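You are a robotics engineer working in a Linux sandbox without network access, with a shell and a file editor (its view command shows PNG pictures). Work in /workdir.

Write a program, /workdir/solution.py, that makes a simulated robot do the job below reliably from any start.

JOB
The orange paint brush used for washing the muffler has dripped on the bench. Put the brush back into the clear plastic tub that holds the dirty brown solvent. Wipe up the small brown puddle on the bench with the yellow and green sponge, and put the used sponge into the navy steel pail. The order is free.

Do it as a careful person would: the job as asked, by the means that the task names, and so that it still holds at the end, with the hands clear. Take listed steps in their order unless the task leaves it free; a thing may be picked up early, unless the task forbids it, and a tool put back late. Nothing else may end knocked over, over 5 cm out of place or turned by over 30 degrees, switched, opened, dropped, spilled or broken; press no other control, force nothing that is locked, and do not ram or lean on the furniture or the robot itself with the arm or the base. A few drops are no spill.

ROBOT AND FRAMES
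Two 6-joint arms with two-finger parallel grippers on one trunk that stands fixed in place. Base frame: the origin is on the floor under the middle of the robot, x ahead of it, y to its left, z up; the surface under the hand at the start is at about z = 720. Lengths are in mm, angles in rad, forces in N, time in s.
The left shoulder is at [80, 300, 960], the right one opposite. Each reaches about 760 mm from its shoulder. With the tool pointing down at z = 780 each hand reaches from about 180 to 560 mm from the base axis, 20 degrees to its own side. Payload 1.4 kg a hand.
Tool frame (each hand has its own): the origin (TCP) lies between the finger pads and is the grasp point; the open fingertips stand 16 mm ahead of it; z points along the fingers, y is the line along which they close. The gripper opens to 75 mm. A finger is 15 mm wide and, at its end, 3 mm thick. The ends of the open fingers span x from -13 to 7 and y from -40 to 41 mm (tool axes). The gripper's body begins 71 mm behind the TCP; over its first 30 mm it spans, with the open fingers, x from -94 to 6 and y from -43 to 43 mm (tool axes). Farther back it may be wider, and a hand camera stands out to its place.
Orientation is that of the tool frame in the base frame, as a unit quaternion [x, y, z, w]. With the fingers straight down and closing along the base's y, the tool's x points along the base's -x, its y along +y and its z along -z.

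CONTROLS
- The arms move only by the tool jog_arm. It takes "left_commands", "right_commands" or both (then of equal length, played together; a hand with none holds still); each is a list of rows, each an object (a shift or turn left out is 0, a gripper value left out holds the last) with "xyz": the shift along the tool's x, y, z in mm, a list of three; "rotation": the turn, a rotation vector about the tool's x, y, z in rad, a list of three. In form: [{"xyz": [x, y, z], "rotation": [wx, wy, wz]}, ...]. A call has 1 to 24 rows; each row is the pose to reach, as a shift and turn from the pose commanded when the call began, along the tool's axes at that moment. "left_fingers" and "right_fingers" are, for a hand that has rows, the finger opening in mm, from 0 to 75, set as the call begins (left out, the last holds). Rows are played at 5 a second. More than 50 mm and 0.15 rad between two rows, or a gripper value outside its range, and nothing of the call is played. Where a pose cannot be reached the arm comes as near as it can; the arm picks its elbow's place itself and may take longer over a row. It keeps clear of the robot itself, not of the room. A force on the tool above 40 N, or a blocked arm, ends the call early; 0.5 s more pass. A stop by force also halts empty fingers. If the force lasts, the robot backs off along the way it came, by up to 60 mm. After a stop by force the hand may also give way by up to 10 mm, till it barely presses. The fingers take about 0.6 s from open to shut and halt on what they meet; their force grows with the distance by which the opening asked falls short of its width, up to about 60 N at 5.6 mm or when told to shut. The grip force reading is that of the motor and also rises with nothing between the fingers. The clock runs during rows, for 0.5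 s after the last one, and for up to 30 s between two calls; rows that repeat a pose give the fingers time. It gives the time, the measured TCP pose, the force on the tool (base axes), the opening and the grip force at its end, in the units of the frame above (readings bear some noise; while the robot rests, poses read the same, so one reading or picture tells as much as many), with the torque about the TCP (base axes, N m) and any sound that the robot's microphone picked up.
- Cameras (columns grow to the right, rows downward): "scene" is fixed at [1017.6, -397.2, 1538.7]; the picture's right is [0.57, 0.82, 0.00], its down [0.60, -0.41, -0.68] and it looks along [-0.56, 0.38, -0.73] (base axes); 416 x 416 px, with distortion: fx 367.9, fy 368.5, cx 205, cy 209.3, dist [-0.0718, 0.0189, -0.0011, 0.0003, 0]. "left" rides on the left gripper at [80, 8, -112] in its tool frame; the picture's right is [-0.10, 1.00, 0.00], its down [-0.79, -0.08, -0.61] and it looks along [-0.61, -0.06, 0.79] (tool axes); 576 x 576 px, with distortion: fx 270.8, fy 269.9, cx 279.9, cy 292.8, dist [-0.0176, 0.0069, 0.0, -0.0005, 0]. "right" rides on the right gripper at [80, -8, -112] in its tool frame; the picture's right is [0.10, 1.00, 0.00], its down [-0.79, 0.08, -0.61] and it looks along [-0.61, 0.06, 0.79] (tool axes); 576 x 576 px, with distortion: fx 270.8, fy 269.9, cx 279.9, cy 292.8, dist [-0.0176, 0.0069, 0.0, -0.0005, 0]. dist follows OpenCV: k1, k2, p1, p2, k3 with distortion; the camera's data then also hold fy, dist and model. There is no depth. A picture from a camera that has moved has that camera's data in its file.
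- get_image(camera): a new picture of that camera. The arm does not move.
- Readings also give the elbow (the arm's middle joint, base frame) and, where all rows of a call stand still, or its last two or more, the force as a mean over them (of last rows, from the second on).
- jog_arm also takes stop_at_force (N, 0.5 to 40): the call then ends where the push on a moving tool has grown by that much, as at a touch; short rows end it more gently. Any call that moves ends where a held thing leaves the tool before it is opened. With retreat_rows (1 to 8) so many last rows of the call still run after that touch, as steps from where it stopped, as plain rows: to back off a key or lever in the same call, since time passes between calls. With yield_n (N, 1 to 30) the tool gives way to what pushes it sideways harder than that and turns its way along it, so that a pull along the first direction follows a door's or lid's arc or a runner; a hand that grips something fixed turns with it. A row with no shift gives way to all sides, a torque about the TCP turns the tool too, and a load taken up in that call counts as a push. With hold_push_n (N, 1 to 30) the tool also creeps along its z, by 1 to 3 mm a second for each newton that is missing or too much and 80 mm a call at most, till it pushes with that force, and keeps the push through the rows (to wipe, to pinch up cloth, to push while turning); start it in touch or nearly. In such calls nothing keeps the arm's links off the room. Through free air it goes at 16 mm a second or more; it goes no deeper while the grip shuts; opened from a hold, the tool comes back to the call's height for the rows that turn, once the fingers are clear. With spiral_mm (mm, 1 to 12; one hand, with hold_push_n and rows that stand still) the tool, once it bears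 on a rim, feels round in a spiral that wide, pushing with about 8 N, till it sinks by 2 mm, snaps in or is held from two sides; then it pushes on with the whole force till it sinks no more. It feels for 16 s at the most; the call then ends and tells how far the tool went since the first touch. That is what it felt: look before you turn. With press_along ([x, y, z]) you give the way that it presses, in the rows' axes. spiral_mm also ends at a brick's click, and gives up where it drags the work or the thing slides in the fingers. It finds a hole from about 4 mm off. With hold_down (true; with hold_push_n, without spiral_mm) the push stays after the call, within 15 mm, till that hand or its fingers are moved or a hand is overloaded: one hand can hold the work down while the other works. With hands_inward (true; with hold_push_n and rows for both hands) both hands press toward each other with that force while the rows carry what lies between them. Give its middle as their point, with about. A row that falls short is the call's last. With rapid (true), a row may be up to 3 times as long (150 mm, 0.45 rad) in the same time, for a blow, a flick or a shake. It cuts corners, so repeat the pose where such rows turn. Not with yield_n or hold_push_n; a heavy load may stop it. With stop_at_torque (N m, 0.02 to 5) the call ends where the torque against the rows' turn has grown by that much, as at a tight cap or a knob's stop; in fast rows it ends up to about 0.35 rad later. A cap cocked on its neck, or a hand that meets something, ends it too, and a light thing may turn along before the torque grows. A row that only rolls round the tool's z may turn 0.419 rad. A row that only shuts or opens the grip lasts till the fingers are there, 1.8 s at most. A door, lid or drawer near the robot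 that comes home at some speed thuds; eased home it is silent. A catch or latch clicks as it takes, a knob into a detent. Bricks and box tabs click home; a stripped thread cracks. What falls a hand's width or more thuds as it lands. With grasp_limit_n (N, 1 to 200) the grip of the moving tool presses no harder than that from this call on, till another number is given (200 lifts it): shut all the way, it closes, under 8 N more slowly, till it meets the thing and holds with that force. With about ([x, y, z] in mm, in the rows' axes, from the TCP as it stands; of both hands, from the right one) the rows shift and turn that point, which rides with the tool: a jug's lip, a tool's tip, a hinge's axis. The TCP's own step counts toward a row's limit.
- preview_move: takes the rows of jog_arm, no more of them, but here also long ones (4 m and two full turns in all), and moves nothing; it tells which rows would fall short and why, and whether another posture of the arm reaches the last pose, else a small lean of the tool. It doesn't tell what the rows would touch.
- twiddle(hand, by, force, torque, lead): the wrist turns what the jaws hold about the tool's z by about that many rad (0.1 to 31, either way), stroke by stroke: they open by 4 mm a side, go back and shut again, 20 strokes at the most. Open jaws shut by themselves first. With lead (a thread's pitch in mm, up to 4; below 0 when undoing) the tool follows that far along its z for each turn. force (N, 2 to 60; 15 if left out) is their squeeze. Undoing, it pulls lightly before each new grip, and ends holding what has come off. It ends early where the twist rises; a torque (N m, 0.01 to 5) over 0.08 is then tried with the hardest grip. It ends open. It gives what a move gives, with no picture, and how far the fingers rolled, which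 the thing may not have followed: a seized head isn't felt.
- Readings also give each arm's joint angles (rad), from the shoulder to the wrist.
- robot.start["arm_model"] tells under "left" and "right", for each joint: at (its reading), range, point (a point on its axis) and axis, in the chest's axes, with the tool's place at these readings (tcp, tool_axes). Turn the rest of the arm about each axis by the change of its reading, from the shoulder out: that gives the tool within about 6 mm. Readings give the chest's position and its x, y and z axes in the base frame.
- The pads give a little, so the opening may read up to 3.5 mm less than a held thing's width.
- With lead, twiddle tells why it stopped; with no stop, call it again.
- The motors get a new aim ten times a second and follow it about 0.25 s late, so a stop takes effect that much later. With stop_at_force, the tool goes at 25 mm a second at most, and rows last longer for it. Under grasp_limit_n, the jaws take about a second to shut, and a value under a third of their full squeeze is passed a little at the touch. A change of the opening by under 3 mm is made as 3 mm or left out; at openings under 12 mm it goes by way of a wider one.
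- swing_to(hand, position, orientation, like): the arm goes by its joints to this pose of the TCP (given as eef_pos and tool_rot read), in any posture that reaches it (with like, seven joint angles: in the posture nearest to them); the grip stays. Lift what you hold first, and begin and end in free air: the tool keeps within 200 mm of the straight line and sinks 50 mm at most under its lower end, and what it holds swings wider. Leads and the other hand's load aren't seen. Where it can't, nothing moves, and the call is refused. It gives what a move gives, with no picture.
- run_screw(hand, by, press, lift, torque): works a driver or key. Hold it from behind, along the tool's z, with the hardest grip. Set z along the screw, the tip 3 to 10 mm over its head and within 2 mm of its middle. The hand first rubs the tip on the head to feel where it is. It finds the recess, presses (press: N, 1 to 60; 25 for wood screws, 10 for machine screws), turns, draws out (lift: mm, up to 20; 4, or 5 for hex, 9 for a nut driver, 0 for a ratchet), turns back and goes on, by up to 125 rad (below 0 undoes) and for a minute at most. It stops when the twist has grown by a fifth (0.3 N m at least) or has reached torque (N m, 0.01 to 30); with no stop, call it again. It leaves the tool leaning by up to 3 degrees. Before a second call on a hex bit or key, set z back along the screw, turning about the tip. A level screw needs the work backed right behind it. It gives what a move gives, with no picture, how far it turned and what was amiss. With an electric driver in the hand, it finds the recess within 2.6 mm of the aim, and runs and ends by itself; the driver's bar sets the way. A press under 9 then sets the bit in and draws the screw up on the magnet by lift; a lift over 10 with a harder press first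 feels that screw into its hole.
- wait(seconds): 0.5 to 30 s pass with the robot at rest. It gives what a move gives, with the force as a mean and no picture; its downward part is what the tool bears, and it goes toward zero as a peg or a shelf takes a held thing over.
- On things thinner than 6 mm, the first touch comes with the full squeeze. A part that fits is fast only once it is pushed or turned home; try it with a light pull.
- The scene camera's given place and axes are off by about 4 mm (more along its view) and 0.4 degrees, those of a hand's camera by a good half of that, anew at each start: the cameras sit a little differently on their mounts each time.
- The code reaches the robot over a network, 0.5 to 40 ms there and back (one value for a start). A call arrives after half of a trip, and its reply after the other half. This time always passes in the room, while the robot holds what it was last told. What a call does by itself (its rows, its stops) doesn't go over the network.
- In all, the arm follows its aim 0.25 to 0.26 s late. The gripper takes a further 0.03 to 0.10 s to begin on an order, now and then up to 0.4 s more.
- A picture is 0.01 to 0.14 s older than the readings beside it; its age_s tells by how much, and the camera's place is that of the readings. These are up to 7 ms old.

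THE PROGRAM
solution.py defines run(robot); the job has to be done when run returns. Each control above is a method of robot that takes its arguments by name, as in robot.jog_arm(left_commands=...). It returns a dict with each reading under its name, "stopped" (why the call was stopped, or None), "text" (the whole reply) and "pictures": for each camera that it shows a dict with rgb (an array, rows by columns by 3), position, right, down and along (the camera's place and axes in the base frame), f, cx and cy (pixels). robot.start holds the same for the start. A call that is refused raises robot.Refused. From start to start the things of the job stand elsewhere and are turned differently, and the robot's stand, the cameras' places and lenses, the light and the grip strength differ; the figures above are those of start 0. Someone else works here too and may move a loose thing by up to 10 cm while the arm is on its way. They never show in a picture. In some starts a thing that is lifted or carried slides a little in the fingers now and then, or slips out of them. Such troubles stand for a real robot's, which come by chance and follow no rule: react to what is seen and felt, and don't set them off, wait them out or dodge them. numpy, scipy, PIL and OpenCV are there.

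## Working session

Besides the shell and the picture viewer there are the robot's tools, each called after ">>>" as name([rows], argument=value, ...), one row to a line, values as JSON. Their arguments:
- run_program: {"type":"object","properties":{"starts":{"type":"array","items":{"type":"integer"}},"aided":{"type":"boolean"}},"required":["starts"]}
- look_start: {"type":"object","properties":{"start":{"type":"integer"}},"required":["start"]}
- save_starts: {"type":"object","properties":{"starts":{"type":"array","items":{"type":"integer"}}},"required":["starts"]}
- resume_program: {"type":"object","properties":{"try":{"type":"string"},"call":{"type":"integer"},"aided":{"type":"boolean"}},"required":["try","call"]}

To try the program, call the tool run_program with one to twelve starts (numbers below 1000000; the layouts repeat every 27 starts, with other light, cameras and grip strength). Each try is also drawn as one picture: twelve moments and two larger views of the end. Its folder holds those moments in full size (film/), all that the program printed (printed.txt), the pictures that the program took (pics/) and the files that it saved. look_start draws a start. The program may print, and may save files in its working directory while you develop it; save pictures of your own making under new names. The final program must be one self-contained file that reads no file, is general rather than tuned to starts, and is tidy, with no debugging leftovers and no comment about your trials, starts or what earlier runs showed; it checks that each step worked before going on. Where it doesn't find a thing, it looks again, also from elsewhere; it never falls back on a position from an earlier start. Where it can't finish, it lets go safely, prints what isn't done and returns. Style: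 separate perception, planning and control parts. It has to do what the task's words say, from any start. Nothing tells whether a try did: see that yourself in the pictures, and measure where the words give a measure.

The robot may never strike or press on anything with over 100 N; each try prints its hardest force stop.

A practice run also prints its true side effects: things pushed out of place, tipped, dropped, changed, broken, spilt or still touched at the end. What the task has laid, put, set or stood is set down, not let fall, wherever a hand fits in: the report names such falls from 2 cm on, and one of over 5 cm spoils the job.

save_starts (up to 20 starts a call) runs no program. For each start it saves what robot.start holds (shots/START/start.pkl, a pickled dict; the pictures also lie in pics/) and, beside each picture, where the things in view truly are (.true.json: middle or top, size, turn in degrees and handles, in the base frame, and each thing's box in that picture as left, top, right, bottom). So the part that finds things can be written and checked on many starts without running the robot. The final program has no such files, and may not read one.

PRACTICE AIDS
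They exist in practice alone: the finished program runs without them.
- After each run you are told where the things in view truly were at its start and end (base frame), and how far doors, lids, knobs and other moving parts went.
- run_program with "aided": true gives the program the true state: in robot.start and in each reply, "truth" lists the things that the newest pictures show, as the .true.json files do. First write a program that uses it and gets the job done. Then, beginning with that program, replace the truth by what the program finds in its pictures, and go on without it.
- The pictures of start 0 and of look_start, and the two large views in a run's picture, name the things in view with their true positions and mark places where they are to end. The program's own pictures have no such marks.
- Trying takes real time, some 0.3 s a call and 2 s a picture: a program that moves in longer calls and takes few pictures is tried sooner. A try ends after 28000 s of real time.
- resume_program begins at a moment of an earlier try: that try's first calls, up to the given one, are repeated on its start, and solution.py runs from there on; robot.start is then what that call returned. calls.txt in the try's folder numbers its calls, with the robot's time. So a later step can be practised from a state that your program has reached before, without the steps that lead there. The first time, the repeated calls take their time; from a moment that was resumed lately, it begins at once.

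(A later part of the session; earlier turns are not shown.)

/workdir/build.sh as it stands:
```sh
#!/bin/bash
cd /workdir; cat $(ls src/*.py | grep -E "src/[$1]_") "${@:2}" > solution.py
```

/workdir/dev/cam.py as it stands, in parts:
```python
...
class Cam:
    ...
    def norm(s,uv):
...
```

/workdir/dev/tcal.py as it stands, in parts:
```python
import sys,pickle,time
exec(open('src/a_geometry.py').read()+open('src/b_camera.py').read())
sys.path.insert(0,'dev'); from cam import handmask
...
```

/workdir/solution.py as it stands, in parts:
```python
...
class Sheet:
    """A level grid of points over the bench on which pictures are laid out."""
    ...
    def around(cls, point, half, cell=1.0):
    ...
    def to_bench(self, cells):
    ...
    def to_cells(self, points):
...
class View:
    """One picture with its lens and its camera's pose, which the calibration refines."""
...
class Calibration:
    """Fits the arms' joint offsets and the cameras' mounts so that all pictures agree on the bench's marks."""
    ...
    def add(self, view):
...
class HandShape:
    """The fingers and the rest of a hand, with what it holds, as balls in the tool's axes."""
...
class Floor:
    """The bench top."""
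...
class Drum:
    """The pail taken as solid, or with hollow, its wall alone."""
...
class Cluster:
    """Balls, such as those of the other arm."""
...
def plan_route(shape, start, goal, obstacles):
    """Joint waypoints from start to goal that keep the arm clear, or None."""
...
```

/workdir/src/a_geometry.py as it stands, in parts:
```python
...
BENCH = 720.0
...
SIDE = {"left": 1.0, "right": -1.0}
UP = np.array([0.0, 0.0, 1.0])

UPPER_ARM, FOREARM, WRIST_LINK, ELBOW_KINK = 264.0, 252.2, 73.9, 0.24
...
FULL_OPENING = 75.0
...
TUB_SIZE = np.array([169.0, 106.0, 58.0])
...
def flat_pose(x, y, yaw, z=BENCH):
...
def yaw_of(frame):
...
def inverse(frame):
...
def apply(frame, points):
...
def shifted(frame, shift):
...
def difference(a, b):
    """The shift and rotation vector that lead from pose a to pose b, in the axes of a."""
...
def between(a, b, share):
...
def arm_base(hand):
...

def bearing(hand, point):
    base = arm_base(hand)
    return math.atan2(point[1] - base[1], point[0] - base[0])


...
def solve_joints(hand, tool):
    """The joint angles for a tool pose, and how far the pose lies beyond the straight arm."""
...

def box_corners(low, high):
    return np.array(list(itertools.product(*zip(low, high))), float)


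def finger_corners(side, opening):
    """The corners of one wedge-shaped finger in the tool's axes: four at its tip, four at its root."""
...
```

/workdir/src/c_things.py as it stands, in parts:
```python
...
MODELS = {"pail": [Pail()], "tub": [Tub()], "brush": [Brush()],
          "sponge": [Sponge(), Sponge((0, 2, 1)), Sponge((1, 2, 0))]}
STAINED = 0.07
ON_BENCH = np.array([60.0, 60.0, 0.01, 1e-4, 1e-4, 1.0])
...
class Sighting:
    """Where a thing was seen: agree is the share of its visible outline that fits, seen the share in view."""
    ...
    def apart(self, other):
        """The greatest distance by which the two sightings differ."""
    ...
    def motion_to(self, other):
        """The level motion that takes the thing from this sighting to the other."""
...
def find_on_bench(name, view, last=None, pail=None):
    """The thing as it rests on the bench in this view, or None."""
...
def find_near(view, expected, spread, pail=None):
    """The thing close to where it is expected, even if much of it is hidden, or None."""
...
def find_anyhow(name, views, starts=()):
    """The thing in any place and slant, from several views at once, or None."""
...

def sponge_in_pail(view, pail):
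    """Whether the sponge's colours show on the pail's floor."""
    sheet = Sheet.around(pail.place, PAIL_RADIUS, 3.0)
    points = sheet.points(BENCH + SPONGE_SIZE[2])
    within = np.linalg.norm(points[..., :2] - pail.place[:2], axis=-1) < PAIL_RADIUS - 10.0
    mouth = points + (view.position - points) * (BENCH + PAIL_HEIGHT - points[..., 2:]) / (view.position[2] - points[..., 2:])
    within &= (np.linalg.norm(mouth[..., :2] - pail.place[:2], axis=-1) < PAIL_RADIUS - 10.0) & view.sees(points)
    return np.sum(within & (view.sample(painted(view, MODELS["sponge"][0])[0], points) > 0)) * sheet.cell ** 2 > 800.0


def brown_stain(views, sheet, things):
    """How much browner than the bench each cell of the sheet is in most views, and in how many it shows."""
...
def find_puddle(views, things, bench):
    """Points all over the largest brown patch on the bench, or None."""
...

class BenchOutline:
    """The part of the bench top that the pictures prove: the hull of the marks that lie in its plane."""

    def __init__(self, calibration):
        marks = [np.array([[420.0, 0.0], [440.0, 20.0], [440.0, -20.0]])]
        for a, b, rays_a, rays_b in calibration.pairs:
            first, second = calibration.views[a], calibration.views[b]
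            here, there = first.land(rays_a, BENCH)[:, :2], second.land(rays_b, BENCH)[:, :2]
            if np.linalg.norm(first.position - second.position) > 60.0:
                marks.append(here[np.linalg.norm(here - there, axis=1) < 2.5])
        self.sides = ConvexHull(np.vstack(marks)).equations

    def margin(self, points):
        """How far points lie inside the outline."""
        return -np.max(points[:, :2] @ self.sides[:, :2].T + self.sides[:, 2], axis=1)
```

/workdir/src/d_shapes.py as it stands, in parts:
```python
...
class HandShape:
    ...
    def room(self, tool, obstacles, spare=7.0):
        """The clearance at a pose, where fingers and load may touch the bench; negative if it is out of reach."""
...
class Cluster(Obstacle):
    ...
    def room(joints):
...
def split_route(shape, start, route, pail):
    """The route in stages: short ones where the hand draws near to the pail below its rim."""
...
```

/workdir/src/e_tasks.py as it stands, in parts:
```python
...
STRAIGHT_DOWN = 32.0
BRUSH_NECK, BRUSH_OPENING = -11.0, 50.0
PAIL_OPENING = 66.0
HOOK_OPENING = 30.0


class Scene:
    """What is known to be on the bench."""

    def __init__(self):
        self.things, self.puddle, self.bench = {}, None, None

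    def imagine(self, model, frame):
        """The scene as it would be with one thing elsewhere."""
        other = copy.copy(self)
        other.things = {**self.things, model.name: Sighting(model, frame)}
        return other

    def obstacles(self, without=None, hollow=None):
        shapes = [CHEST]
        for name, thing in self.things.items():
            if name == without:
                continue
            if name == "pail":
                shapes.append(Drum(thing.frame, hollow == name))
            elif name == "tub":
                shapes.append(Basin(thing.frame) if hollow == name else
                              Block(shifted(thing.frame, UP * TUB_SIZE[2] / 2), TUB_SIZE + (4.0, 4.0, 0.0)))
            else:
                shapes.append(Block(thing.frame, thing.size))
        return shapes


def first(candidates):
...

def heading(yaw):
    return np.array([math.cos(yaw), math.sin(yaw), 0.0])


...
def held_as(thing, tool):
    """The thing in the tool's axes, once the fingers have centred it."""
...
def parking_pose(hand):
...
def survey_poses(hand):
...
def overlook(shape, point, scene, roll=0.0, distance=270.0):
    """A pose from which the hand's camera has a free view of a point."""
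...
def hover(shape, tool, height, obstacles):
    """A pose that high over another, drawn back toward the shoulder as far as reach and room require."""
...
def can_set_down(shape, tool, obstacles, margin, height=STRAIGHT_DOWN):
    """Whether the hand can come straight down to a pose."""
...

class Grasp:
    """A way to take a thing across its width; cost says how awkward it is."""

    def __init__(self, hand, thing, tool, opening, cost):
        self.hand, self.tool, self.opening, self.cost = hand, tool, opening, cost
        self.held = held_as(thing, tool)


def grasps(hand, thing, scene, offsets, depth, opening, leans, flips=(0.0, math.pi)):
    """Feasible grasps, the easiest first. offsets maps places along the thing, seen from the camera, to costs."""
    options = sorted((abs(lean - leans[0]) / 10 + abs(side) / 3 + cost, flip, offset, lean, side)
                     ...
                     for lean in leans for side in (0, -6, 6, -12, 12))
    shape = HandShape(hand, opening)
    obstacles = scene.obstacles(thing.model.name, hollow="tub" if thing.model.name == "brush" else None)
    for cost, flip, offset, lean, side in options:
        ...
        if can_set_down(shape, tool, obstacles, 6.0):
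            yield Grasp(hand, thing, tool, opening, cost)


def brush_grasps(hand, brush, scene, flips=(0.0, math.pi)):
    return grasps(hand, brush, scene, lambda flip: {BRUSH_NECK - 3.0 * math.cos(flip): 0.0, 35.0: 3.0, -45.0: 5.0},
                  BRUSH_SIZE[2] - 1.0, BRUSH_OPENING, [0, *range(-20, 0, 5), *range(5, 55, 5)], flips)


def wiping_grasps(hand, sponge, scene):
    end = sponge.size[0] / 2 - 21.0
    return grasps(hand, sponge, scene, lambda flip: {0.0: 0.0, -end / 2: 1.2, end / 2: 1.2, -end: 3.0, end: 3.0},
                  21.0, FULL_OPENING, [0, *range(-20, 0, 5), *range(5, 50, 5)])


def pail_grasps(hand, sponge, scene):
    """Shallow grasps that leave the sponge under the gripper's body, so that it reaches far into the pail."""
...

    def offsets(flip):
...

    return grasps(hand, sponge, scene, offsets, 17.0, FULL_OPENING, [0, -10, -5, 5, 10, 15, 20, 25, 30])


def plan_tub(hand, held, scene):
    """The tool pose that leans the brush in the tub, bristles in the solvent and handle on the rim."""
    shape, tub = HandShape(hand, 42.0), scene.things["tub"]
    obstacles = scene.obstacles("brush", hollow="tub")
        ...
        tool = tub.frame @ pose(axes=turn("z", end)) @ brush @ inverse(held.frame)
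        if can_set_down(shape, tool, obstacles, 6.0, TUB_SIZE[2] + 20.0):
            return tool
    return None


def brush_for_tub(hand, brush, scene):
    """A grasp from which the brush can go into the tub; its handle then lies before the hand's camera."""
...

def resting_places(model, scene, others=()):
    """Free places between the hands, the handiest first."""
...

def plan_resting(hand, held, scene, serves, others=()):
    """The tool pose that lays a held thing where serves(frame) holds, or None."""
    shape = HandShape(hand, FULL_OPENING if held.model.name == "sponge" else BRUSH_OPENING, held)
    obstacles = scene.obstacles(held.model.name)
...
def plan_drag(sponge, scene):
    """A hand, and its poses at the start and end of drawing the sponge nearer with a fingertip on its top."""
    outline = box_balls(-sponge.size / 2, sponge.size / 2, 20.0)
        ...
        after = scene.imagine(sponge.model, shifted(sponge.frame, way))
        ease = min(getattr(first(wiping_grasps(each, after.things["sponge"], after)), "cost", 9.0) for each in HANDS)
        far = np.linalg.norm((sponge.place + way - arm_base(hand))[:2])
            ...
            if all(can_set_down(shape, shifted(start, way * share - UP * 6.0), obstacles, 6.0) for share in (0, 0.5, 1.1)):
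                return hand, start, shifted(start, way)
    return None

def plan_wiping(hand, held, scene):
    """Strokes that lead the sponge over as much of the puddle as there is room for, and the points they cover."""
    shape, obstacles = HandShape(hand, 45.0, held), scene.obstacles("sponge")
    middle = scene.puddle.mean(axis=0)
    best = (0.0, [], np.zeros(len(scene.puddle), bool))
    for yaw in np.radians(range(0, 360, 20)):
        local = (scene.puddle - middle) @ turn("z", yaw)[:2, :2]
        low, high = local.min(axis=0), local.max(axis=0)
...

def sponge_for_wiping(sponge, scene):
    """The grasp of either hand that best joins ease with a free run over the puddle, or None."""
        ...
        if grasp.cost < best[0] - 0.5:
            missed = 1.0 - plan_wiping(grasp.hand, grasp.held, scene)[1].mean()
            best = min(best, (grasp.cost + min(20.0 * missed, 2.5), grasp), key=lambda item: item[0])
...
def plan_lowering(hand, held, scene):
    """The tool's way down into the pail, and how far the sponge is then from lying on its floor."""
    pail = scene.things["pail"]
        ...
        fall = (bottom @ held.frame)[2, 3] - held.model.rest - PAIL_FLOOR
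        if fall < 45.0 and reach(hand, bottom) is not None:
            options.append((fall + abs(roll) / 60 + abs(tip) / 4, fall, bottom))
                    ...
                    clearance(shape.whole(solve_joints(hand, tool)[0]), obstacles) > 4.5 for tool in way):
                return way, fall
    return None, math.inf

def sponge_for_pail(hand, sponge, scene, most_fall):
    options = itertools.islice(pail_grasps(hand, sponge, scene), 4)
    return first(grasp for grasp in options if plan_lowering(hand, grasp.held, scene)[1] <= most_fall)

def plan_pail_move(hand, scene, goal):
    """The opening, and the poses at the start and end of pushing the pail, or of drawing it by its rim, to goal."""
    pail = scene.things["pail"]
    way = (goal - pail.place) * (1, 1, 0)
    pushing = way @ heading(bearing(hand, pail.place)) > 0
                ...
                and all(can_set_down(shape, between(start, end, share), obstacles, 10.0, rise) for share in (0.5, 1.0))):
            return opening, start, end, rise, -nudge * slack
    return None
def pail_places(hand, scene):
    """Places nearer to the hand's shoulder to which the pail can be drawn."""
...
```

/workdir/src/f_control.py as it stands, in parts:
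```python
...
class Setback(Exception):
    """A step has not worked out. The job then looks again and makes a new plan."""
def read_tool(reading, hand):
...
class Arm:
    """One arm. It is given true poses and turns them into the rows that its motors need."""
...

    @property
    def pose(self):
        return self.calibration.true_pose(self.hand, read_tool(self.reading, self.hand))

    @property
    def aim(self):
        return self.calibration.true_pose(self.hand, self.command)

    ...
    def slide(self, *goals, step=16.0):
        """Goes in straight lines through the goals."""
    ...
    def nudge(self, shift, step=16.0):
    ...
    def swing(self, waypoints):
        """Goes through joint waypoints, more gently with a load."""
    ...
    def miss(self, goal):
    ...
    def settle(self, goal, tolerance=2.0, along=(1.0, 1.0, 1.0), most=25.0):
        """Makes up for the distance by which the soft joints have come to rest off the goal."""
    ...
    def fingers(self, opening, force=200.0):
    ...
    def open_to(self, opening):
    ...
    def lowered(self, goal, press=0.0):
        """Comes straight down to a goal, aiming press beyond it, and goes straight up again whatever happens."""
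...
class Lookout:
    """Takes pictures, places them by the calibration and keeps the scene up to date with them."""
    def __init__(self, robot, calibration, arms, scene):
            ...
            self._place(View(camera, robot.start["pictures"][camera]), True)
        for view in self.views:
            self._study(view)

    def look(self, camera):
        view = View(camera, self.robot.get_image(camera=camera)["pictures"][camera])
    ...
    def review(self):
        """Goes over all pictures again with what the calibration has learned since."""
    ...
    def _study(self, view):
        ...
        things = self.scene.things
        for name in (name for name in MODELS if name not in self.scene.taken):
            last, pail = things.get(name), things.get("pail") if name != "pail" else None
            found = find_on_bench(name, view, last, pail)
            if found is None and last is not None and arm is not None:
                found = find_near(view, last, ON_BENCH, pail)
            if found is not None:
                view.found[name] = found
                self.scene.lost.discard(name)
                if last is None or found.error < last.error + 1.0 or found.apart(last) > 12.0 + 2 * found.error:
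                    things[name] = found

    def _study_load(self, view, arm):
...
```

```bash
cd /workdir && python - <<'E'
p='src/a_geometry.py'; s=open(p).read()
s=s.replace('''UP = np.array([0.0, 0.0, 1.0])
''','''UP, LEVEL = np.array([0.0, 0.0, 1.0]), np.array([1.0, 1.0, 0.0])
''')
s=s.replace('''def bearing(hand, point):''','''def opposite(hand):
    return HANDS[1 - HANDS.index(hand)]


def nearer_hand(point):
    return "left" if point[1] > 0 else "right"


def bearing(hand, point):''')
s=s.replace("\n\n\n\ndef box_corners","\n\n\ndef box_corners")
open(p,'w').write(s)

p='src/c_things.py'; s=open(p).read()
s=s.replace('''    @property
    def corners(self):
        """The corners of the whole''','''    @property
    def on_bench(self):
        return abs(self.place[2] - self.model.rest) < 8.0

    @property
    def corners(self):
        """The corners of the whole''')
s=s.replace('''def sponge_in_pail(''','''def brush_in_tub(brush, tub):
    """Whether the brush's middle lies within the tub and one of its ends reaches far down into it."""
    handle, middle, bristles = apply(inverse(tub.frame) @ brush.frame, [(-75.0, 0, 0), (0, 0, 0), (75.0, 0, 0)])
    low = min(handle, bristles, key=lambda end: end[2])
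    return bool(np.all(np.abs([middle[:2], low[:2]]) < TUB_SIZE[:2] / 2) and low[2] < 40.0)


def sponge_in_pail(''')
s=s.replace('''class BenchOutline:''','''def puddle_remains(views, things, puddle):
    """Points all over what is left of the puddle, or None if too little of its place is in view."""
    sheet = Sheet.around(puddle.mean(axis=0), 120.0, 2.0)
    brown, counts = brown_stain(views, sheet, things)
    place = np.zeros(brown.shape, np.uint8)
    place[tuple(np.clip(np.round(sheet.to_cells(puddle)).astype(int), 0, len(brown) - 1).T[::-1])] = 1
    if np.mean(counts[place > 0] > 0) < 0.8:
        return None
    stained = (brown > STAINED) & (counts > 0) & (cv2.dilate(place, np.ones((21, 21), np.uint8)) > 0)
    stained = cv2.morphologyEx(stained.astype(np.uint8), cv2.MORPH_OPEN, np.ones((4, 4), np.uint8))
    return sheet.to_bench(np.argwhere(stained)[:, ::-1])


class BenchOutline:''')
open(p,'w').write(s)

p='src/e_tasks.py'; s=open(p).read()
s=s.replace('''BRUSH_NECK, BRUSH_OPENING = -11.0, 50.0
PAIL_OPENING = 66.0
HOOK_OPENING = 30.0
''','''BRUSH_NECK = -11.0
OPENING = {"brush": 50.0, "sponge": FULL_OPENING}
TUB_OPENING, PAIL_OPENING, HOOK_OPENING = 42.0, 66.0, 30.0
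GENTLE_FALL, MOST_FALL = 18.0, 42.0
''')
s=s.replace('''    """What is known to be on the bench."""

    def __init__(self):
        self.things, self.puddle, self.bench = {}, None, None
''','''    """What is known of the bench. Things that are away are held or put away; lost ones must be found anew."""

    def __init__(self):
        self.things, self.puddle, self.bench = {}, None, None
        self.away, self.lost = set(), set(MODELS)
''')
old=s[s.index('class Grasp:'):s.index('def grasps(')]
s=s.replace(old,'''class Move:
    """A hand's pose at work, reached straight down from rise above it, and the path that it follows from there."""

    def __init__(self, hand, tool, opening, rise=STRAIGHT_DOWN, path=(), cost=0.0, held=None):
        self.hand, self.tool, self.opening, self.rise = hand, tool, opening, rise
        self.path, self.cost, self.held = list(path), cost, held

    def carried(self, motion):
        """The same move on a thing that has made this motion."""
        other = copy.copy(self)
        other.tool, other.path = motion @ self.tool, [motion @ tool for tool in self.path]
        return other


''')
s=s.replace("yield Grasp(hand, thing, tool, opening, cost)","yield Move(hand, tool, opening, cost=cost, held=held_as(thing, tool))")
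s=s.replace("def grasps(hand, thing, scene, offsets, depth, opening, leans, flips=(0.0, math.pi)):","def grasps(hand, thing, scene, offsets, depth, leans, flips=(0.0, math.pi)):")
s=s.replace("    shape = HandShape(hand, opening)\n    obstacles = scene.obstacles(thing.model.name, hollow","    opening = OPENING[thing.model.name]\n    shape = HandShape(hand, opening)\n    obstacles = scene.obstacles(thing.model.name, hollow")
s=s.replace("BRUSH_SIZE[2] - 1.0, BRUSH_OPENING, [0","BRUSH_SIZE[2] - 1.0, [0").replace("21.0, FULL_OPENING, [0","21.0, [0").replace("17.0, FULL_OPENING, [0","17.0, [0")
s=s.replace('''"""The tool pose that leans the brush in the tub, bristles in the solvent and handle on the rim."""
    shape, tub = HandShape(hand, 42.0), scene.things["tub"]''','''"""The move that leans the brush in the tub, bristles in the solvent and handle on the rim."""
    shape, tub, rise = HandShape(hand, TUB_OPENING), scene.things["tub"], TUB_SIZE[2] + 20.0''')
s=s.replace('''6.0, TUB_SIZE[2] + 20.0):
            return tool''','''6.0, rise):
            return Move(hand, tool, TUB_OPENING, rise)''')
s=s.replace('''HandShape(hand, FULL_OPENING if held.model.name == "sponge" else BRUSH_OPENING, held)''','HandShape(hand, OPENING[held.model.name], held)')
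s=s.replace('''"""A hand, and its poses at the start and end of drawing the sponge nearer with a fingertip on its top."""''','''"""The move that draws the sponge nearer with a fingertip on its top."""''')
s=s.replace("return hand, start, shifted(start, way)","return Move(hand, start, 0.0, path=[shifted(start, way)])")
s=s.replace('''"""The tool's way down into the pail, and how far the sponge is then from lying on its floor."""''','''"""The move down into the pail; its cost is how far the sponge is then from lying on the pail's floor."""''')
s=s.replace("if fall < 45.0 and","if fall < MOST_FALL and")
s=s.replace('''                return way, fall
    return None, math.inf''','''                return Move(hand, way[0], PAIL_OPENING, 0.0, way[1:], fall)
    return None''')
s=s.replace('''    options = itertools.islice(pail_grasps(hand, sponge, scene), 4)
    return first(grasp for grasp in options if plan_lowering(hand, grasp.held, scene)[1] <= most_fall)''','''    """A grasp from which the sponge can be lowered that near to the pail's floor."""
    options = itertools.islice(pail_grasps(hand, sponge, scene), 4)
    return first(grasp for grasp in options if cost_of(plan_lowering(hand, grasp.held, scene)) <= most_fall)''')
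s=s.replace('''def heading(yaw):''','''def cost_of(move):
    return math.inf if move is None else move.cost


def heading(yaw):''')
s=s.replace('''ease = min(getattr(first(wiping_grasps(each, after.things["sponge"], after)), "cost", 9.0) for each in HANDS)''','''ease = min(9.0, *(cost_of(first(wiping_grasps(each, after.things["sponge"], after))) for each in HANDS))''')
s=s.replace('''"""The opening, and the poses at the start and end of pushing the pail, or of drawing it by its rim, to goal."""''','''"""The move that pushes the pail to a place farther out, or draws it by its rim to a nearer one."""''')
s=s.replace("return opening, start, end, rise, -nudge * slack","return Move(hand, start, opening, rise, [end])")
s=s.replace("way = (goal - pail.place) * (1, 1, 0)","way = (goal - pail.place) * LEVEL")
open(p,'w').write(s)

p='src/f_control.py'; s=open(p).read()
s=s.replace('''        for name in (name for name in MODELS if name not in self.scene.taken):
            last, pail = things.get(name), things.get("pail") if name != "pail" else None
            found = find_on_bench(name, view, last, pail)
            if found is None and last is not None and arm is not None:
                found = find_near(view, last, ON_BENCH, pail)
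            if found is not None:
                view.found[name] = found
                self.scene.lost.discard(name)
                if last is None or found.error < last.error + 1.0 or found.apart(last) > 12.0 + 2 * found.error:
                    things[name] = found
''','''        for name in (name for name in MODELS if name not in self.scene.away):
            last, pail = things.get(name), things.get("pail") if name != "pail" else None
            found = find_on_bench(name, view, last, pail) if last is None or last.on_bench else None
            if found is None and last is not None and arm is not None:
                found = find_near(view, last, ON_BENCH, pail)
            if found is None:
                continue
            view.found[name] = found
            if name in self.scene.lost or found.error < last.error + 1.0 or found.apart(last) > 12.0 + 2 * found.error:
                things[name] = found
                self.scene.lost.discard(name)
''')
s=s.replace('''        for view in self.views:
            self._study(view)

    def _place''','''        self.scene.lost.update(MODELS)
        for view in self.views:
            self._study(view)

    def _place''')
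open(p,'w').write(s)
E
cat > src/g_skills.py <<'E'
# ======================================================================================
# Control: skills made of looks and motions
# ======================================================================================

GRIP_FORCE = {"brush": 30.0, "sponge": 10.0}
GRIP_WIDTHS = {"brush": (7.0, 32.0), "sponge": (14.0, 66.0)}
TOUCHING, WIPING, DRAGGING = 4.0, 12.0, 24.0


class Worker:
    """The robot's skills. The soft arms press by aiming beyond what they touch."""

    def __init__(self, robot):
        start = robot.start
        self.calibration = Calibration(
            {hand: inverse(read_tool(start, hand)) @ View(hand, start["pictures"][hand]).given for hand in HANDS})
        self.arms = {hand: Arm(robot, hand, self.calibration) for hand in HANDS}
        self.scene = Scene()
        self.lookout = Lookout(robot, self.calibration, self.arms, self.scene)

    def holder(self, name):
        return first(arm for arm in self.arms.values() if arm.held is not None and arm.held.model.name == name)

    def travel(self, arm, goal):
        """Goes to a pose in free air, with an eye on the pail where the way leads close by it."""
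        other = self.arms[opposite(arm.hand)]
        route = plan_route(arm.shape, arm.joints, solve_joints(arm.hand, goal)[0],
                           self.scene.obstacles() + [Floor(), Cluster(other.balls)])
        if route is None:
            raise Setback("there is no free way")
        pail = self.scene.things.get("pail")
        for count, stage in enumerate(split_route(arm.shape, arm.joints, route, pail)):
            if count > 0:
                self.lookout.look("scene")
                if self.scene.things["pail"].apart(pail) > 20.0:
                    raise Setback("the pail has moved")
            arm.swing(stage)
        if np.linalg.norm(arm.miss(goal)) > 35.0:
            arm.command = read_tool(arm.reading, arm.hand)
            raise Setback(f"the {arm.hand} arm has fallen short")

    def rise(self, arm):
        above = hover(arm.shape, arm.aim, 45.0, self.scene.obstacles())
        if above is not None:
            arm.slide(above)

    def park(self, hand):
        arm, goal = self.arms[hand], parking_pose(hand)
        if np.linalg.norm(arm.miss(goal)) > 30.0:
            self.travel(arm, goal)

    def use(self, hand):
        """The arm of that hand, once the other one is out of its way."""
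        self.park(opposite(hand))
        return self.arms[hand]

    def view_from(self, hand, tool):
        self.travel(self.use(hand), tool)
        return self.lookout.look(hand)

    def views_of(self, hand, point, rolls=(0.0,)):
        """Pictures of a point, one for each roll of the hand for which there is room."""
        for roll in rolls:
            tool = overlook(self.arms[hand].shape, point, self.scene, roll)
            if tool is not None:
                yield self.view_from(hand, tool)

    def search(self, name):
        """Makes sure of where a thing is: looks from the fixed camera, over its last place and all about."""
        def views():
            yield self.lookout.look("scene")
            if last is not None:
                yield from self.views_of(nearer_hand(last.place), last.place, (0.0, 0.8, -0.8))
            for hand in HANDS:
                for tool in survey_poses(hand):
                    yield self.view_from(hand, tool)

        last, seen = self.scene.things.get(name), []
        if name not in self.scene.lost:
            return last
        for view in views():
            seen = [view] + seen[:2] if view.camera in HANDS else seen
            if name in self.scene.lost and name in OPENING and len(seen) == 3:
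                found = find_anyhow(name, seen)
                if found is not None:
                    self.scene.things[name] = found
                    self.scene.lost.discard(name)
            if name not in self.scene.lost:
                return self.scene.things[name]
        raise Setback(f"the {name} is nowhere to be seen")

    def close_in(self, name, plan):
        """Brings a hand over a thing in steps, till it is seen where the plan has it. Returns the arm and the move."""
        move, thing = None, self.search(name)
        for step in range(8):
            move = move or plan()
            if move is None:
                raise Setback(f"there is no way to work on the {name}")
            arm = self.use(move.hand)
            held, low = arm.held, shifted(move.tool, UP * move.rise)
            if held is None:
                arm.open_to(move.opening)
            high, way = hover(arm.shape, low, 50.0, self.scene.obstacles()), difference(arm.aim, low)
            close = high is None or step > 0 and np.linalg.norm(way[:3]) < 110.0 and np.linalg.norm(way[3:]) < 0.4
            self.travel(arm, low if close else high)
            if close:
                arm.settle(low, tolerance=4.0)
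            seen = self.lookout.look(move.hand).found.get(name)
            if seen is None:
                self.scene.lost.add(name)
                raise Setback(f"the {name} is not where it was")
            changed = seen.model is not thing.model or seen.apart(thing) > 6.0 or held and arm.held.apart(held) > 6.0
            move = None if changed else move.carried(thing.motion_to(seen))
            self.scene.things[name] = thing = seen
            if close and not changed:
                arm.settle(move.tool, tolerance=1.5, along=LEVEL)
                return arm, move
        raise Setback(f"the {name} does not stay in place")

    def take(self, name, plan):
        arm, grasp = self.close_in(name, plan)
        narrowest, widest = GRIP_WIDTHS[name]
        with arm.lowered(grasp.tool, TOUCHING if name == "brush" else 0.0):
            arm.fingers(0.0, GRIP_FORCE[name])
            if not narrowest < arm.width < widest:
                arm.open_to(grasp.opening)
                self.scene.lost.add(name)
                raise Setback(f"the fingers have missed the {name}")
            arm.held = held_as(self.scene.things.pop(name), arm.pose)
            self.scene.away.add(name)
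        self.lookout.look(arm.hand)
        return arm

    def expect(self, thing):
        """Notes that a thing which was away should now lie about there on the bench."""
        model = thing.model
        self.scene.things[model.name] = Sighting(model, flat_pose(*thing.place[:2], yaw_of(thing.frame), model.rest))
        self.scene.away.discard(model.name)
        self.scene.lost.add(model.name)

    def check_grip(self, arm):
        """Takes note if the held thing has left the fingers."""
        if arm.held is None:
            return
        name, load = arm.held.model.name, arm.load
        with contextlib.suppress(Setback):
            arm.fingers(0.0, GRIP_FORCE[name])
        if arm.width < GRIP_WIDTHS[name][0]:
            arm.open_to(OPENING[name])
            self.expect(load)

    def lay(self, arm, tool):
        """Sets the held thing down on the bench."""
        name, low = arm.held.model.name, shifted(tool, UP * STRAIGHT_DOWN)
        self.use(arm.hand)
        self.travel(arm, low)
        self.lookout.look(arm.hand)
        if not can_set_down(arm.shape, tool, self.scene.obstacles(), 4.0):
            raise Setback(f"the place for the {name} is no longer free")
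        arm.settle(low, tolerance=4.0)
        with arm.lowered(tool, TOUCHING):
            self.expect(arm.load)
            arm.open_to(OPENING[name])
        self.rise(arm)
        self.lookout.look(arm.hand)

    def drag_sponge(self):
        arm, move = self.close_in("sponge", lambda: plan_drag(self.scene.things["sponge"], self.scene))
        way = move.path[0][:3, 3] - move.tool[:3, 3]
        with arm.lowered(move.tool, DRAGGING):
            self.expect(Sighting(self.scene.things["sponge"].model, shifted(self.scene.things["sponge"].frame, way)))
            arm.nudge(way, step=10.0)
            arm.settle(move.path[0], tolerance=8.0, along=LEVEL)
        self.rise(arm)
        self.lookout.look(arm.hand)

    def wipe(self, arm, strokes):
        """Rubs the held sponge to and fro along each stroke."""
        self.use(arm.hand)
        for start, end in strokes:
            low = shifted(start, UP * STRAIGHT_DOWN)
            self.travel(arm, low)
            self.lookout.look(arm.hand)
            if min(arm.shape.room(between(start, end, share), self.scene.obstacles()) for share in (0, 0.5, 1)) < 4.0:
                raise Setback("the way over the puddle is no longer free")
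            arm.settle(low, tolerance=4.0)
            with arm.lowered(start, WIPING):
                origin = arm.aim
                for goal in (end, start):
                    arm.slide(shifted(origin, goal[:3, 3] - start[:3, 3]), step=12.0)
                    arm.settle(goal, tolerance=6.0, along=LEVEL, most=30.0)
                arm.slide(origin)

    def lean_brush(self, arm):
        """Leans the held brush in the tub. Returns where it should then lie."""
        _, move = self.close_in("tub", lambda: plan_tub(arm.hand, arm.held, self.scene))
        with arm.lowered(move.tool, TOUCHING / 2):
            brush = arm.load
            arm.open_to(min(move.opening, arm.width + 20.0))
        return brush

    def move_pail(self, goal):
        """Slides the pail to a place."""
        hand = nearer_hand(goal)
        arm, move = self.close_in("pail", lambda: plan_pail_move(hand, self.scene, goal))
        way = move.path[0][:3, 3] - move.tool[:3, 3]
        with arm.lowered(move.tool):
            self.expect(Sighting(MODELS["pail"][0], pose(goal)))
            arm.nudge(way, step=8.0)
            arm.settle(move.path[0], tolerance=4.0, along=LEVEL)
            arm.nudge((move.path[0][:3, 3] - arm.aim[:3, 3] - way * 14.0 / np.linalg.norm(way)) * LEVEL, step=8.0)
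        self.rise(arm)
        self.lookout.look(hand)

    def lower_sponge(self, arm):
        """Lowers the held sponge to the pail's floor, lets go and comes out by the same way."""
        _, move = self.close_in("pail", lambda: plan_lowering(arm.hand, arm.held, self.scene))
        gone, last = [arm.aim], move.tool
        try:
            for tool in move.path[1::2]:
                arm.slide(pose(arm.aim[:3, 3] + tool[:3, 3] - last[:3, 3], tool[:3, :3]), step=8.0)
                arm.settle(tool, tolerance=2.0, most=10.0)
                if arm.miss(tool)[2] < -20.0:
                    raise Setback("the hand has met something on its way into the pail")
                gone.append(arm.aim)
                last = tool
            arm.open_to(move.opening)
        finally:
            arm.slide(*gone[::-1], step=10.0)
            self.rise(arm)


E
cat > src/h_job.py <<'E'
# ======================================================================================
# The job
# ======================================================================================

class Job:
    """The steps of the job. Each does what is needed next, and returns True once it has seen that it is done."""

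    TURNS = 12
    WIPING_PASSES = 4

    def __init__(self, robot):
        self.robot, self.worker = robot, Worker(robot)
        self.scene, self.lookout = self.worker.scene, self.worker.lookout
        self.survey_left = [(hand, tool) for part in (slice(3), slice(3, None))
                            for hand in HANDS for tool in list(survey_poses(hand))[part]]
        self.leaned_brush = None
        self.puddle, self.unwiped, self.passes = None, None, 0
        self.pail_home = None

    def attempt(self, step):
        """Repeats a step till it is done. Returns None then, or else what stood in its way."""
        trouble = "it could not be confirmed"
        for _ in range(self.TURNS):
            try:
                for arm in self.worker.arms.values():
                    self.worker.check_grip(arm) if arm.held is not None and arm.width < 1e9 and False else None
                if step():
                    return None
            except (Setback, self.robot.Refused) as setback:
                trouble = str(setback)
                for arm in self.worker.arms.values():
                    with contextlib.suppress(Setback, self.robot.Refused):
                        self.worker.check_grip(arm)
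        return trouble

    def survey(self):
        """Looks the bench over from several sides, till the things and the puddle have been found."""
        while self.survey_left:
            self.worker.view_from(*self.survey_left.pop(0))
            if len(self.survey_left) <= 6:
                self.lookout.review()
                self.scene.bench = BenchOutline(self.worker.calibration)
                self.scene.puddle = find_puddle(self.lookout.views, list(self.scene.things.values()), self.scene.bench)
                if self.scene.puddle is not None and not self.scene.lost:
                    break
        self.puddle = self.unwiped = self.scene.puddle
        return True

    def set_aside(self, arm, serves=None, others=()):
        """Lays the held thing on the bench, if possible where serves(thing) holds."""
        model = arm.held.model
        tool = None
        if serves is not None:
            tool = plan_resting(arm.hand, arm.held, self.scene, lambda frame: serves(Sighting(model, frame)), others)
        if tool is None:
            tool = plan_resting(arm.hand, arm.held, self.scene, lambda frame: True)
        if tool is None:
            raise Setback(f"there is no free place for the {model.name}")
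        self.worker.lay(arm, tool)

    def return_brush(self):
        worker, scene = self.worker, self.scene
        tub = worker.search("tub")
        hand = nearer_hand(tub.place)
        if "brush" in scene.away and worker.holder("brush") is None:
            return self.check_brush(hand)
        if worker.holder("brush") is None:
            if brush_in_tub(worker.search("brush"), tub):
                return True
            worker.take("brush", lambda: brush_grasp(hand, scene))
        arm = worker.holder("brush")
        if plan_tub(arm.hand, arm.held, scene) is None:
            self.set_aside(arm, lambda brush: cost_of(brush_for_tub(hand, brush, scene)) <= 2.0)
        else:
            self.leaned_brush = worker.lean_brush(arm)
        return False

    def check_brush(self, hand):
        worker, scene = self.worker, self.scene
        views = list(worker.views_of(hand, scene.things["tub"].place + UP * 30.0, (0.7, -0.7)))
        brush = find_anyhow("brush", views, [self.leaned_brush.frame]) if views else None
        if brush is not None and brush_in_tub(brush, scene.things["tub"]):
            return True
        worker.expect(self.leaned_brush)
        if brush is not None:
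            scene.things["brush"] = brush
            scene.lost.discard("brush")
        return False

    def wipe_puddle(self):
        worker, scene = self.worker, self.scene
        if self.puddle is None:
            raise Setback("no puddle has been found")
        arm = worker.holder("sponge")
        if arm is not None:
            if len(self.unwiped) > 0:
                strokes, covered = plan_wiping(arm.hand, arm.held, scene, self.unwiped)
                worker.wipe(arm, strokes)
                self.unwiped, self.passes = self.unwiped[~covered], self.passes + 1
            ready = self.scene_for_sponge()
            hand = nearer_hand(ready.things["pail"].place)
            self.set_aside(arm, lambda sponge: sponge_for_pail(hand, sponge, ready, GENTLE_FALL) is not None,
                           [Drum(ready.things["pail"].frame)])
            return False
        if self.passes > 0:
            views = list(worker.views_of(nearer_hand(self.puddle.mean(axis=0)), np.r_[self.puddle.mean(axis=0), BENCH], (0.6, -0.6)))
            remains = puddle_remains(views, list(scene.things.values()), self.puddle) if views else None
            if remains is not None and len(remains) == 0:
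                return True
            if self.passes >= self.WIPING_PASSES:
                raise Setback("a stain remains")
            self.unwiped = self.puddle if remains is None else np.vstack([remains, self.unwiped])
        sponge = worker.search("sponge")
        if cost_of(sponge_for_wiping(sponge, scene, self.unwiped)) > 4.0 and plan_drag(sponge, scene) is not None:
            worker.drag_sponge()
        else:
            worker.take("sponge", lambda: sponge_for_wiping(scene.things["sponge"], scene, self.unwiped))
        return False

    def scene_for_sponge(self):
        """The scene with the pail where a hand can reach down to its floor."""
        pail = self.worker.search("pail")
        hand = nearer_hand(pail.place)
        if np.linalg.norm((pail.place - arm_base(hand))[:2]) < 520.0:
            return self.scene
        place = first(pail_places(hand, self.scene))
        return self.scene if place is None else self.scene.imagine(pail.model, pose(place))

    def bin_sponge(self):
        worker, scene = self.worker, self.scene
        hand = nearer_hand(worker.search("pail").place)
        arm = worker.holder("sponge")
        if arm is None and ("sponge" in scene.away or "sponge" in scene.lost):
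            pail = scene.things["pail"]
            if any(sponge_in_pail(view, scene.things["pail"]) for view in worker.views_of(hand, pail.place + UP * 60.0, (0.0, 0.8))):
                scene.things.pop("sponge", None)
                scene.away.add("sponge")
                return True
            if "sponge" in scene.away:
                worker.expect(Sighting(MODELS["sponge"][0], pail.frame))
        if arm is not None:
            if plan_lowering(arm.hand, arm.held, scene) is None:
                self.set_aside(arm, lambda sponge: sponge_for_pail(hand, sponge, scene, MOST_FALL) is not None)
            else:
                worker.lower_sponge(arm)
            return False
        worker.search("sponge")
        ready = self.scene_for_sponge()
        if ready is not scene:
            if self.pail_home is None:
                self.pail_home = scene.things["pail"].place
            worker.move_pail(ready.things["pail"].place)
            return False
        worker.take("sponge", lambda: sponge_for_pail(hand, scene.things["sponge"], scene, GENTLE_FALL)
                    or sponge_for_pail(hand, scene.things["sponge"], scene, MOST_FALL))
        return False

    def restore_pail(self):
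        if self.pail_home is None:
            return True
        if np.linalg.norm(self.worker.search("pail").place - self.pail_home) < 15.0:
            return True
        self.worker.move_pail(self.pail_home)
        return False

    def clear_hands(self):
        for arm in self.worker.arms.values():
            if arm.held is not None:
                self.set_aside(arm)
        for hand in HANDS:
            self.worker.park(hand)
        return True


def run(robot):
    job = Job(robot)
    for step, undone in ((job.survey, "the bench has not been looked over"),
                         (job.return_brush, "the brush is not in the tub"),
                         (job.wipe_puddle, "the puddle is not wiped up"),
                         (job.bin_sponge, "the sponge is not in the pail"),
                         (job.restore_pail, "the pail is not back in its place"),
                         (job.clear_hands, "the hands are not clear")):
        trouble = job.attempt(step)
        if trouble is not None:
            print(f"Not done: {undone} ({trouble}).")
E
python - <<'E'
p='/workdir/src/h_job.py'; s=open(p).read()
s=s.replace('''                for arm in self.worker.arms.values():
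                    self.worker.check_grip(arm) if arm.held is not None and arm.width < 1e9 and False else None
''','')
open(p,'w').write(s)
p='/workdir/src/f_control.py'; s=open(p).read()
s=s.replace('''    @property
    def balls(self):''','''    @property
    def load(self):
        """The held thing in the base frame."""
        return Sighting(self.held.model, self.pose @ self.held.frame)

    @property
    def balls(self):''')
open(p,'w').write(s)
p='/workdir/src/e_tasks.py'; s=open(p).read()
s=s.replace("def plan_wiping(hand, held, scene):","def plan_wiping(hand, held, scene, puddle):")
s=s.replace("middle = scene.puddle.mean(axis=0)\n    best = (0.0, [], np.zeros(len(scene.puddle), bool))","middle = puddle.mean(axis=0)\n    best = (0.0, [], np.zeros(len(puddle), bool))").replace("local = (scene.puddle - middle)","local = (puddle - middle)")
s=s.replace("def sponge_for_wiping(sponge, scene):","def sponge_for_wiping(sponge, scene, puddle):").replace("plan_wiping(grasp.hand, grasp.held, scene)[1]","plan_wiping(grasp.hand, grasp.held, scene, puddle)[1]")
s=s.replace('''def resting_places(''','''def brush_grasp(hand, scene):
    """A grasp by which that hand can put the brush into the tub, or else the easiest of either hand."""
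    brush = scene.things["brush"]
    return brush_for_tub(hand, brush, scene) or min((first(brush_grasps(each, brush, scene)) for each in HANDS), key=cost_of)


def resting_places(''')
open(p,'w').write(s)
E
cat > dev/dbg.py <<'E'


import pickle,traceback,time as _time
np.set_printoptions(precision=1,suppress=True,linewidth=250)
def say(*a):
    with open('log.txt','a') as f: print(*a,file=f)
_T={'t':0,'pics':0,'calls':0,'truth':{}}
def _conv(t):
    n=t['name']
    for k in ('sponge','brush','tub','pail'):
        if k in n: return k
_play=Arm.play
def play(A,poses,**o):
    try: _play(A,poses,**o)
    finally:
        r=A.reading;h=A.hand; _T['t']=r.get('time',0)
        who=[f.name for f in traceback.extract_stack()[-5:-1]]
        say('   ',h[0],'t%.1f'%r.get('time',0),'>'.join(who),'n%d'%len(poses),'pos',A.pose[:3,3],'err',A.pose[:3,3]-A.aim[:3,3],'F',r[h+'_wrist_force'],'w',r[h+'_width'],'g',r[h+'_grip_force'],(r['stopped'] or '')[:150],[l for l in r['text'].split('\n') if not l.startswith(('time:','left_','right_','chest','stopped','truth')) and 'joints allow' not in l] or '')
Arm.play=play
class _Robot:
    def __init__(s,r): s.r=r
    def __getattr__(s,k): return getattr(s.r,k)
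    def get_image(s,camera):
        r=s.r.get_image(camera=camera); _T['pics']+=1
        _T['truth']={_conv(t):t for t in r.get('truth',[]) if _conv(t)}
        return r
def _d(s): return '%s y%.0f a%.2f s%.2f e%.1f'%(s.place,np.degrees(yaw_of(s.frame)),s.agree,s.seen,s.error)
_look=Lookout.look
def look(L,camera):
    v=_look(L,camera); T=_T['truth']; A=L.arms.get(camera)
    say('  LOOK',_T['pics'],camera,' | '.join(n+' '+_d(s)+(' d%s'%(s.place[:2]-T[n]['centre'][:2]) if n in T else '') for n,s in v.found.items()))
    if A is not None and A.held is not None:
        n=A.held.model.name; f=A.held.frame
        say('      held',n,f[:3,3],'pitch %.1f'%np.degrees(np.arcsin(f[2,0])),'load',A.load.place,'truth',{k:x for k,x in T.get(n,{}).items() if k in('centre','yaw','tilt','size')})
    v.truth=T
    return v
Lookout.look=look
def _trace(C,names):
    for n in names:
        def w(f,n=n):
            def g(*a,**k):
                say('>>',n,*[x for x in a[1:] if isinstance(x,str)],'t%.0f'%_T['t'])
                try: r=f(*a,**k)
                except Exception as e:
                    say('<<',n,'EXC',type(e).__name__,e)
                    if C is Job: _T.setdefault('sb',[]).append(str(e)[:70])
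                    raise
                if C is Job: say('<<',n,r)
                return r
            return g
        setattr(C,n,w(getattr(C,n)))
_trace(Job,['survey','return_brush','wipe_puddle','bin_sponge','restore_pail','clear_hands'])
_trace(Worker,['take','lay','drag_sponge','wipe','lean_brush','move_pail','lower_sponge'])
def _res(name,fmt):
    f=globals()[name]
    def g(*a,**k):
        r=f(*a,**k); say('  =',name,fmt(r,*a)); return r
    globals()[name]=g
_res('find_anyhow',lambda r,*a:r and (_d(r),'pitch %.0f'%np.degrees(np.arcsin(r.frame[2,0])),_T['truth'].get(a[0])))
_res('puddle_remains',lambda r,*a:None if r is None else len(r))
_res('find_puddle',lambda r,*a:None if r is None else (len(r),r.mean(0),np.ptp(r,axis=0)))
_res('sponge_in_pail',lambda r,*a:r)
_ci=Worker.close_in
def close_in(W,name,plan):
    def p():
        t=_time.time(); m=plan(); say('  plan',name,m and (m.hand,m.tool[:3,3],'lean %.0f'%np.degrees(np.arccos(-m.tool[2,2])),'cost %.1f'%m.cost),'%.1fs'%(_time.time()-t)); return m
    return _ci(W,name,p)
Worker.close_in=close_in
_run=run
def run(robot):
    t=_time.time(); J=[]; _init=Job.__init__
    def init(s,r): J.append(s); _init(s,r)
    Job.__init__=init
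    try: _run(_Robot(robot))
    finally:
        print('t%.0f real%.0f pics%d'%(_T['t'],_time.time()-t,_T['pics']),_T.get('sb',''))
        V=J[0].lookout.views
        pickle.dump([dict(camera=v.camera,pose=v.pose,given=v.given,lens=v.lens,distortion=v.distortion,focal=v.focal,joints=v.joints,open=np.packbits(v.open),truth=getattr(v,'truth',{}),found={n:s.frame for n,s in v.found.items()}) for v in V],open('views.pkl','wb'))
E
./build.sh a-h dev/dbg.py && python -c "import solution" && python -m pyflakes solution.py 2>/dev/null | head
```

```text
(no output)
```

>>> run_program(starts=[0], aided=true)

```text
start 0: the program ran to its end; ended at 362 s after 267 calls; force stops 0; side effects: navy pail was pushed out of place; picture: runs/016_start0/film.png
truly, at the start (base frame, mm): orange paint brush middle [449.0, -155.0, 726.0], turned -38.0 degrees; clear plastic tub middle [409.0, 238.0, 749.0], turned 17.0 degrees; sponge middle [616.0, 162.0, 736.0]; navy steel pail middle [696.0, -130.0, 795.0], turned -110.0 degrees; chrome heat shield middle [725.0, 285.0, 728.0], turned -76.0 degrees; exhaust paint lid middle [725.0, 155.0, 722.0], turned -90.0 degrees
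truly, at the end (base frame, mm): orange paint brush middle [421.0, 215.0, 762.0], turned 105.0 degrees; clear plastic tub middle [409.0, 238.0, 749.0], turned 17.0 degrees; sponge middle [520.0, -175.0, 740.0]; navy steel pail middle [539.0, -171.0, 795.0], turned -110.0 degrees
Not done: the pail is not back in its place (the pail is not where it was).
t362 real2026 pics91 ['the tub is not where it was', 'the tub is not where it was', 'the tub is not where it was', 'the pail is not where it was', 'the pail is not where it was', 'the pail is not where it was', 'the pail is not where it was', 'the pail is not where it was', 'the pail is not where it was', 'the pail is not where it was', 'the pail is not where it was', 'the pail is not where it was', 'the pail is not where it was', 'the pail is not where it was', 'the pail is not where it was']
```

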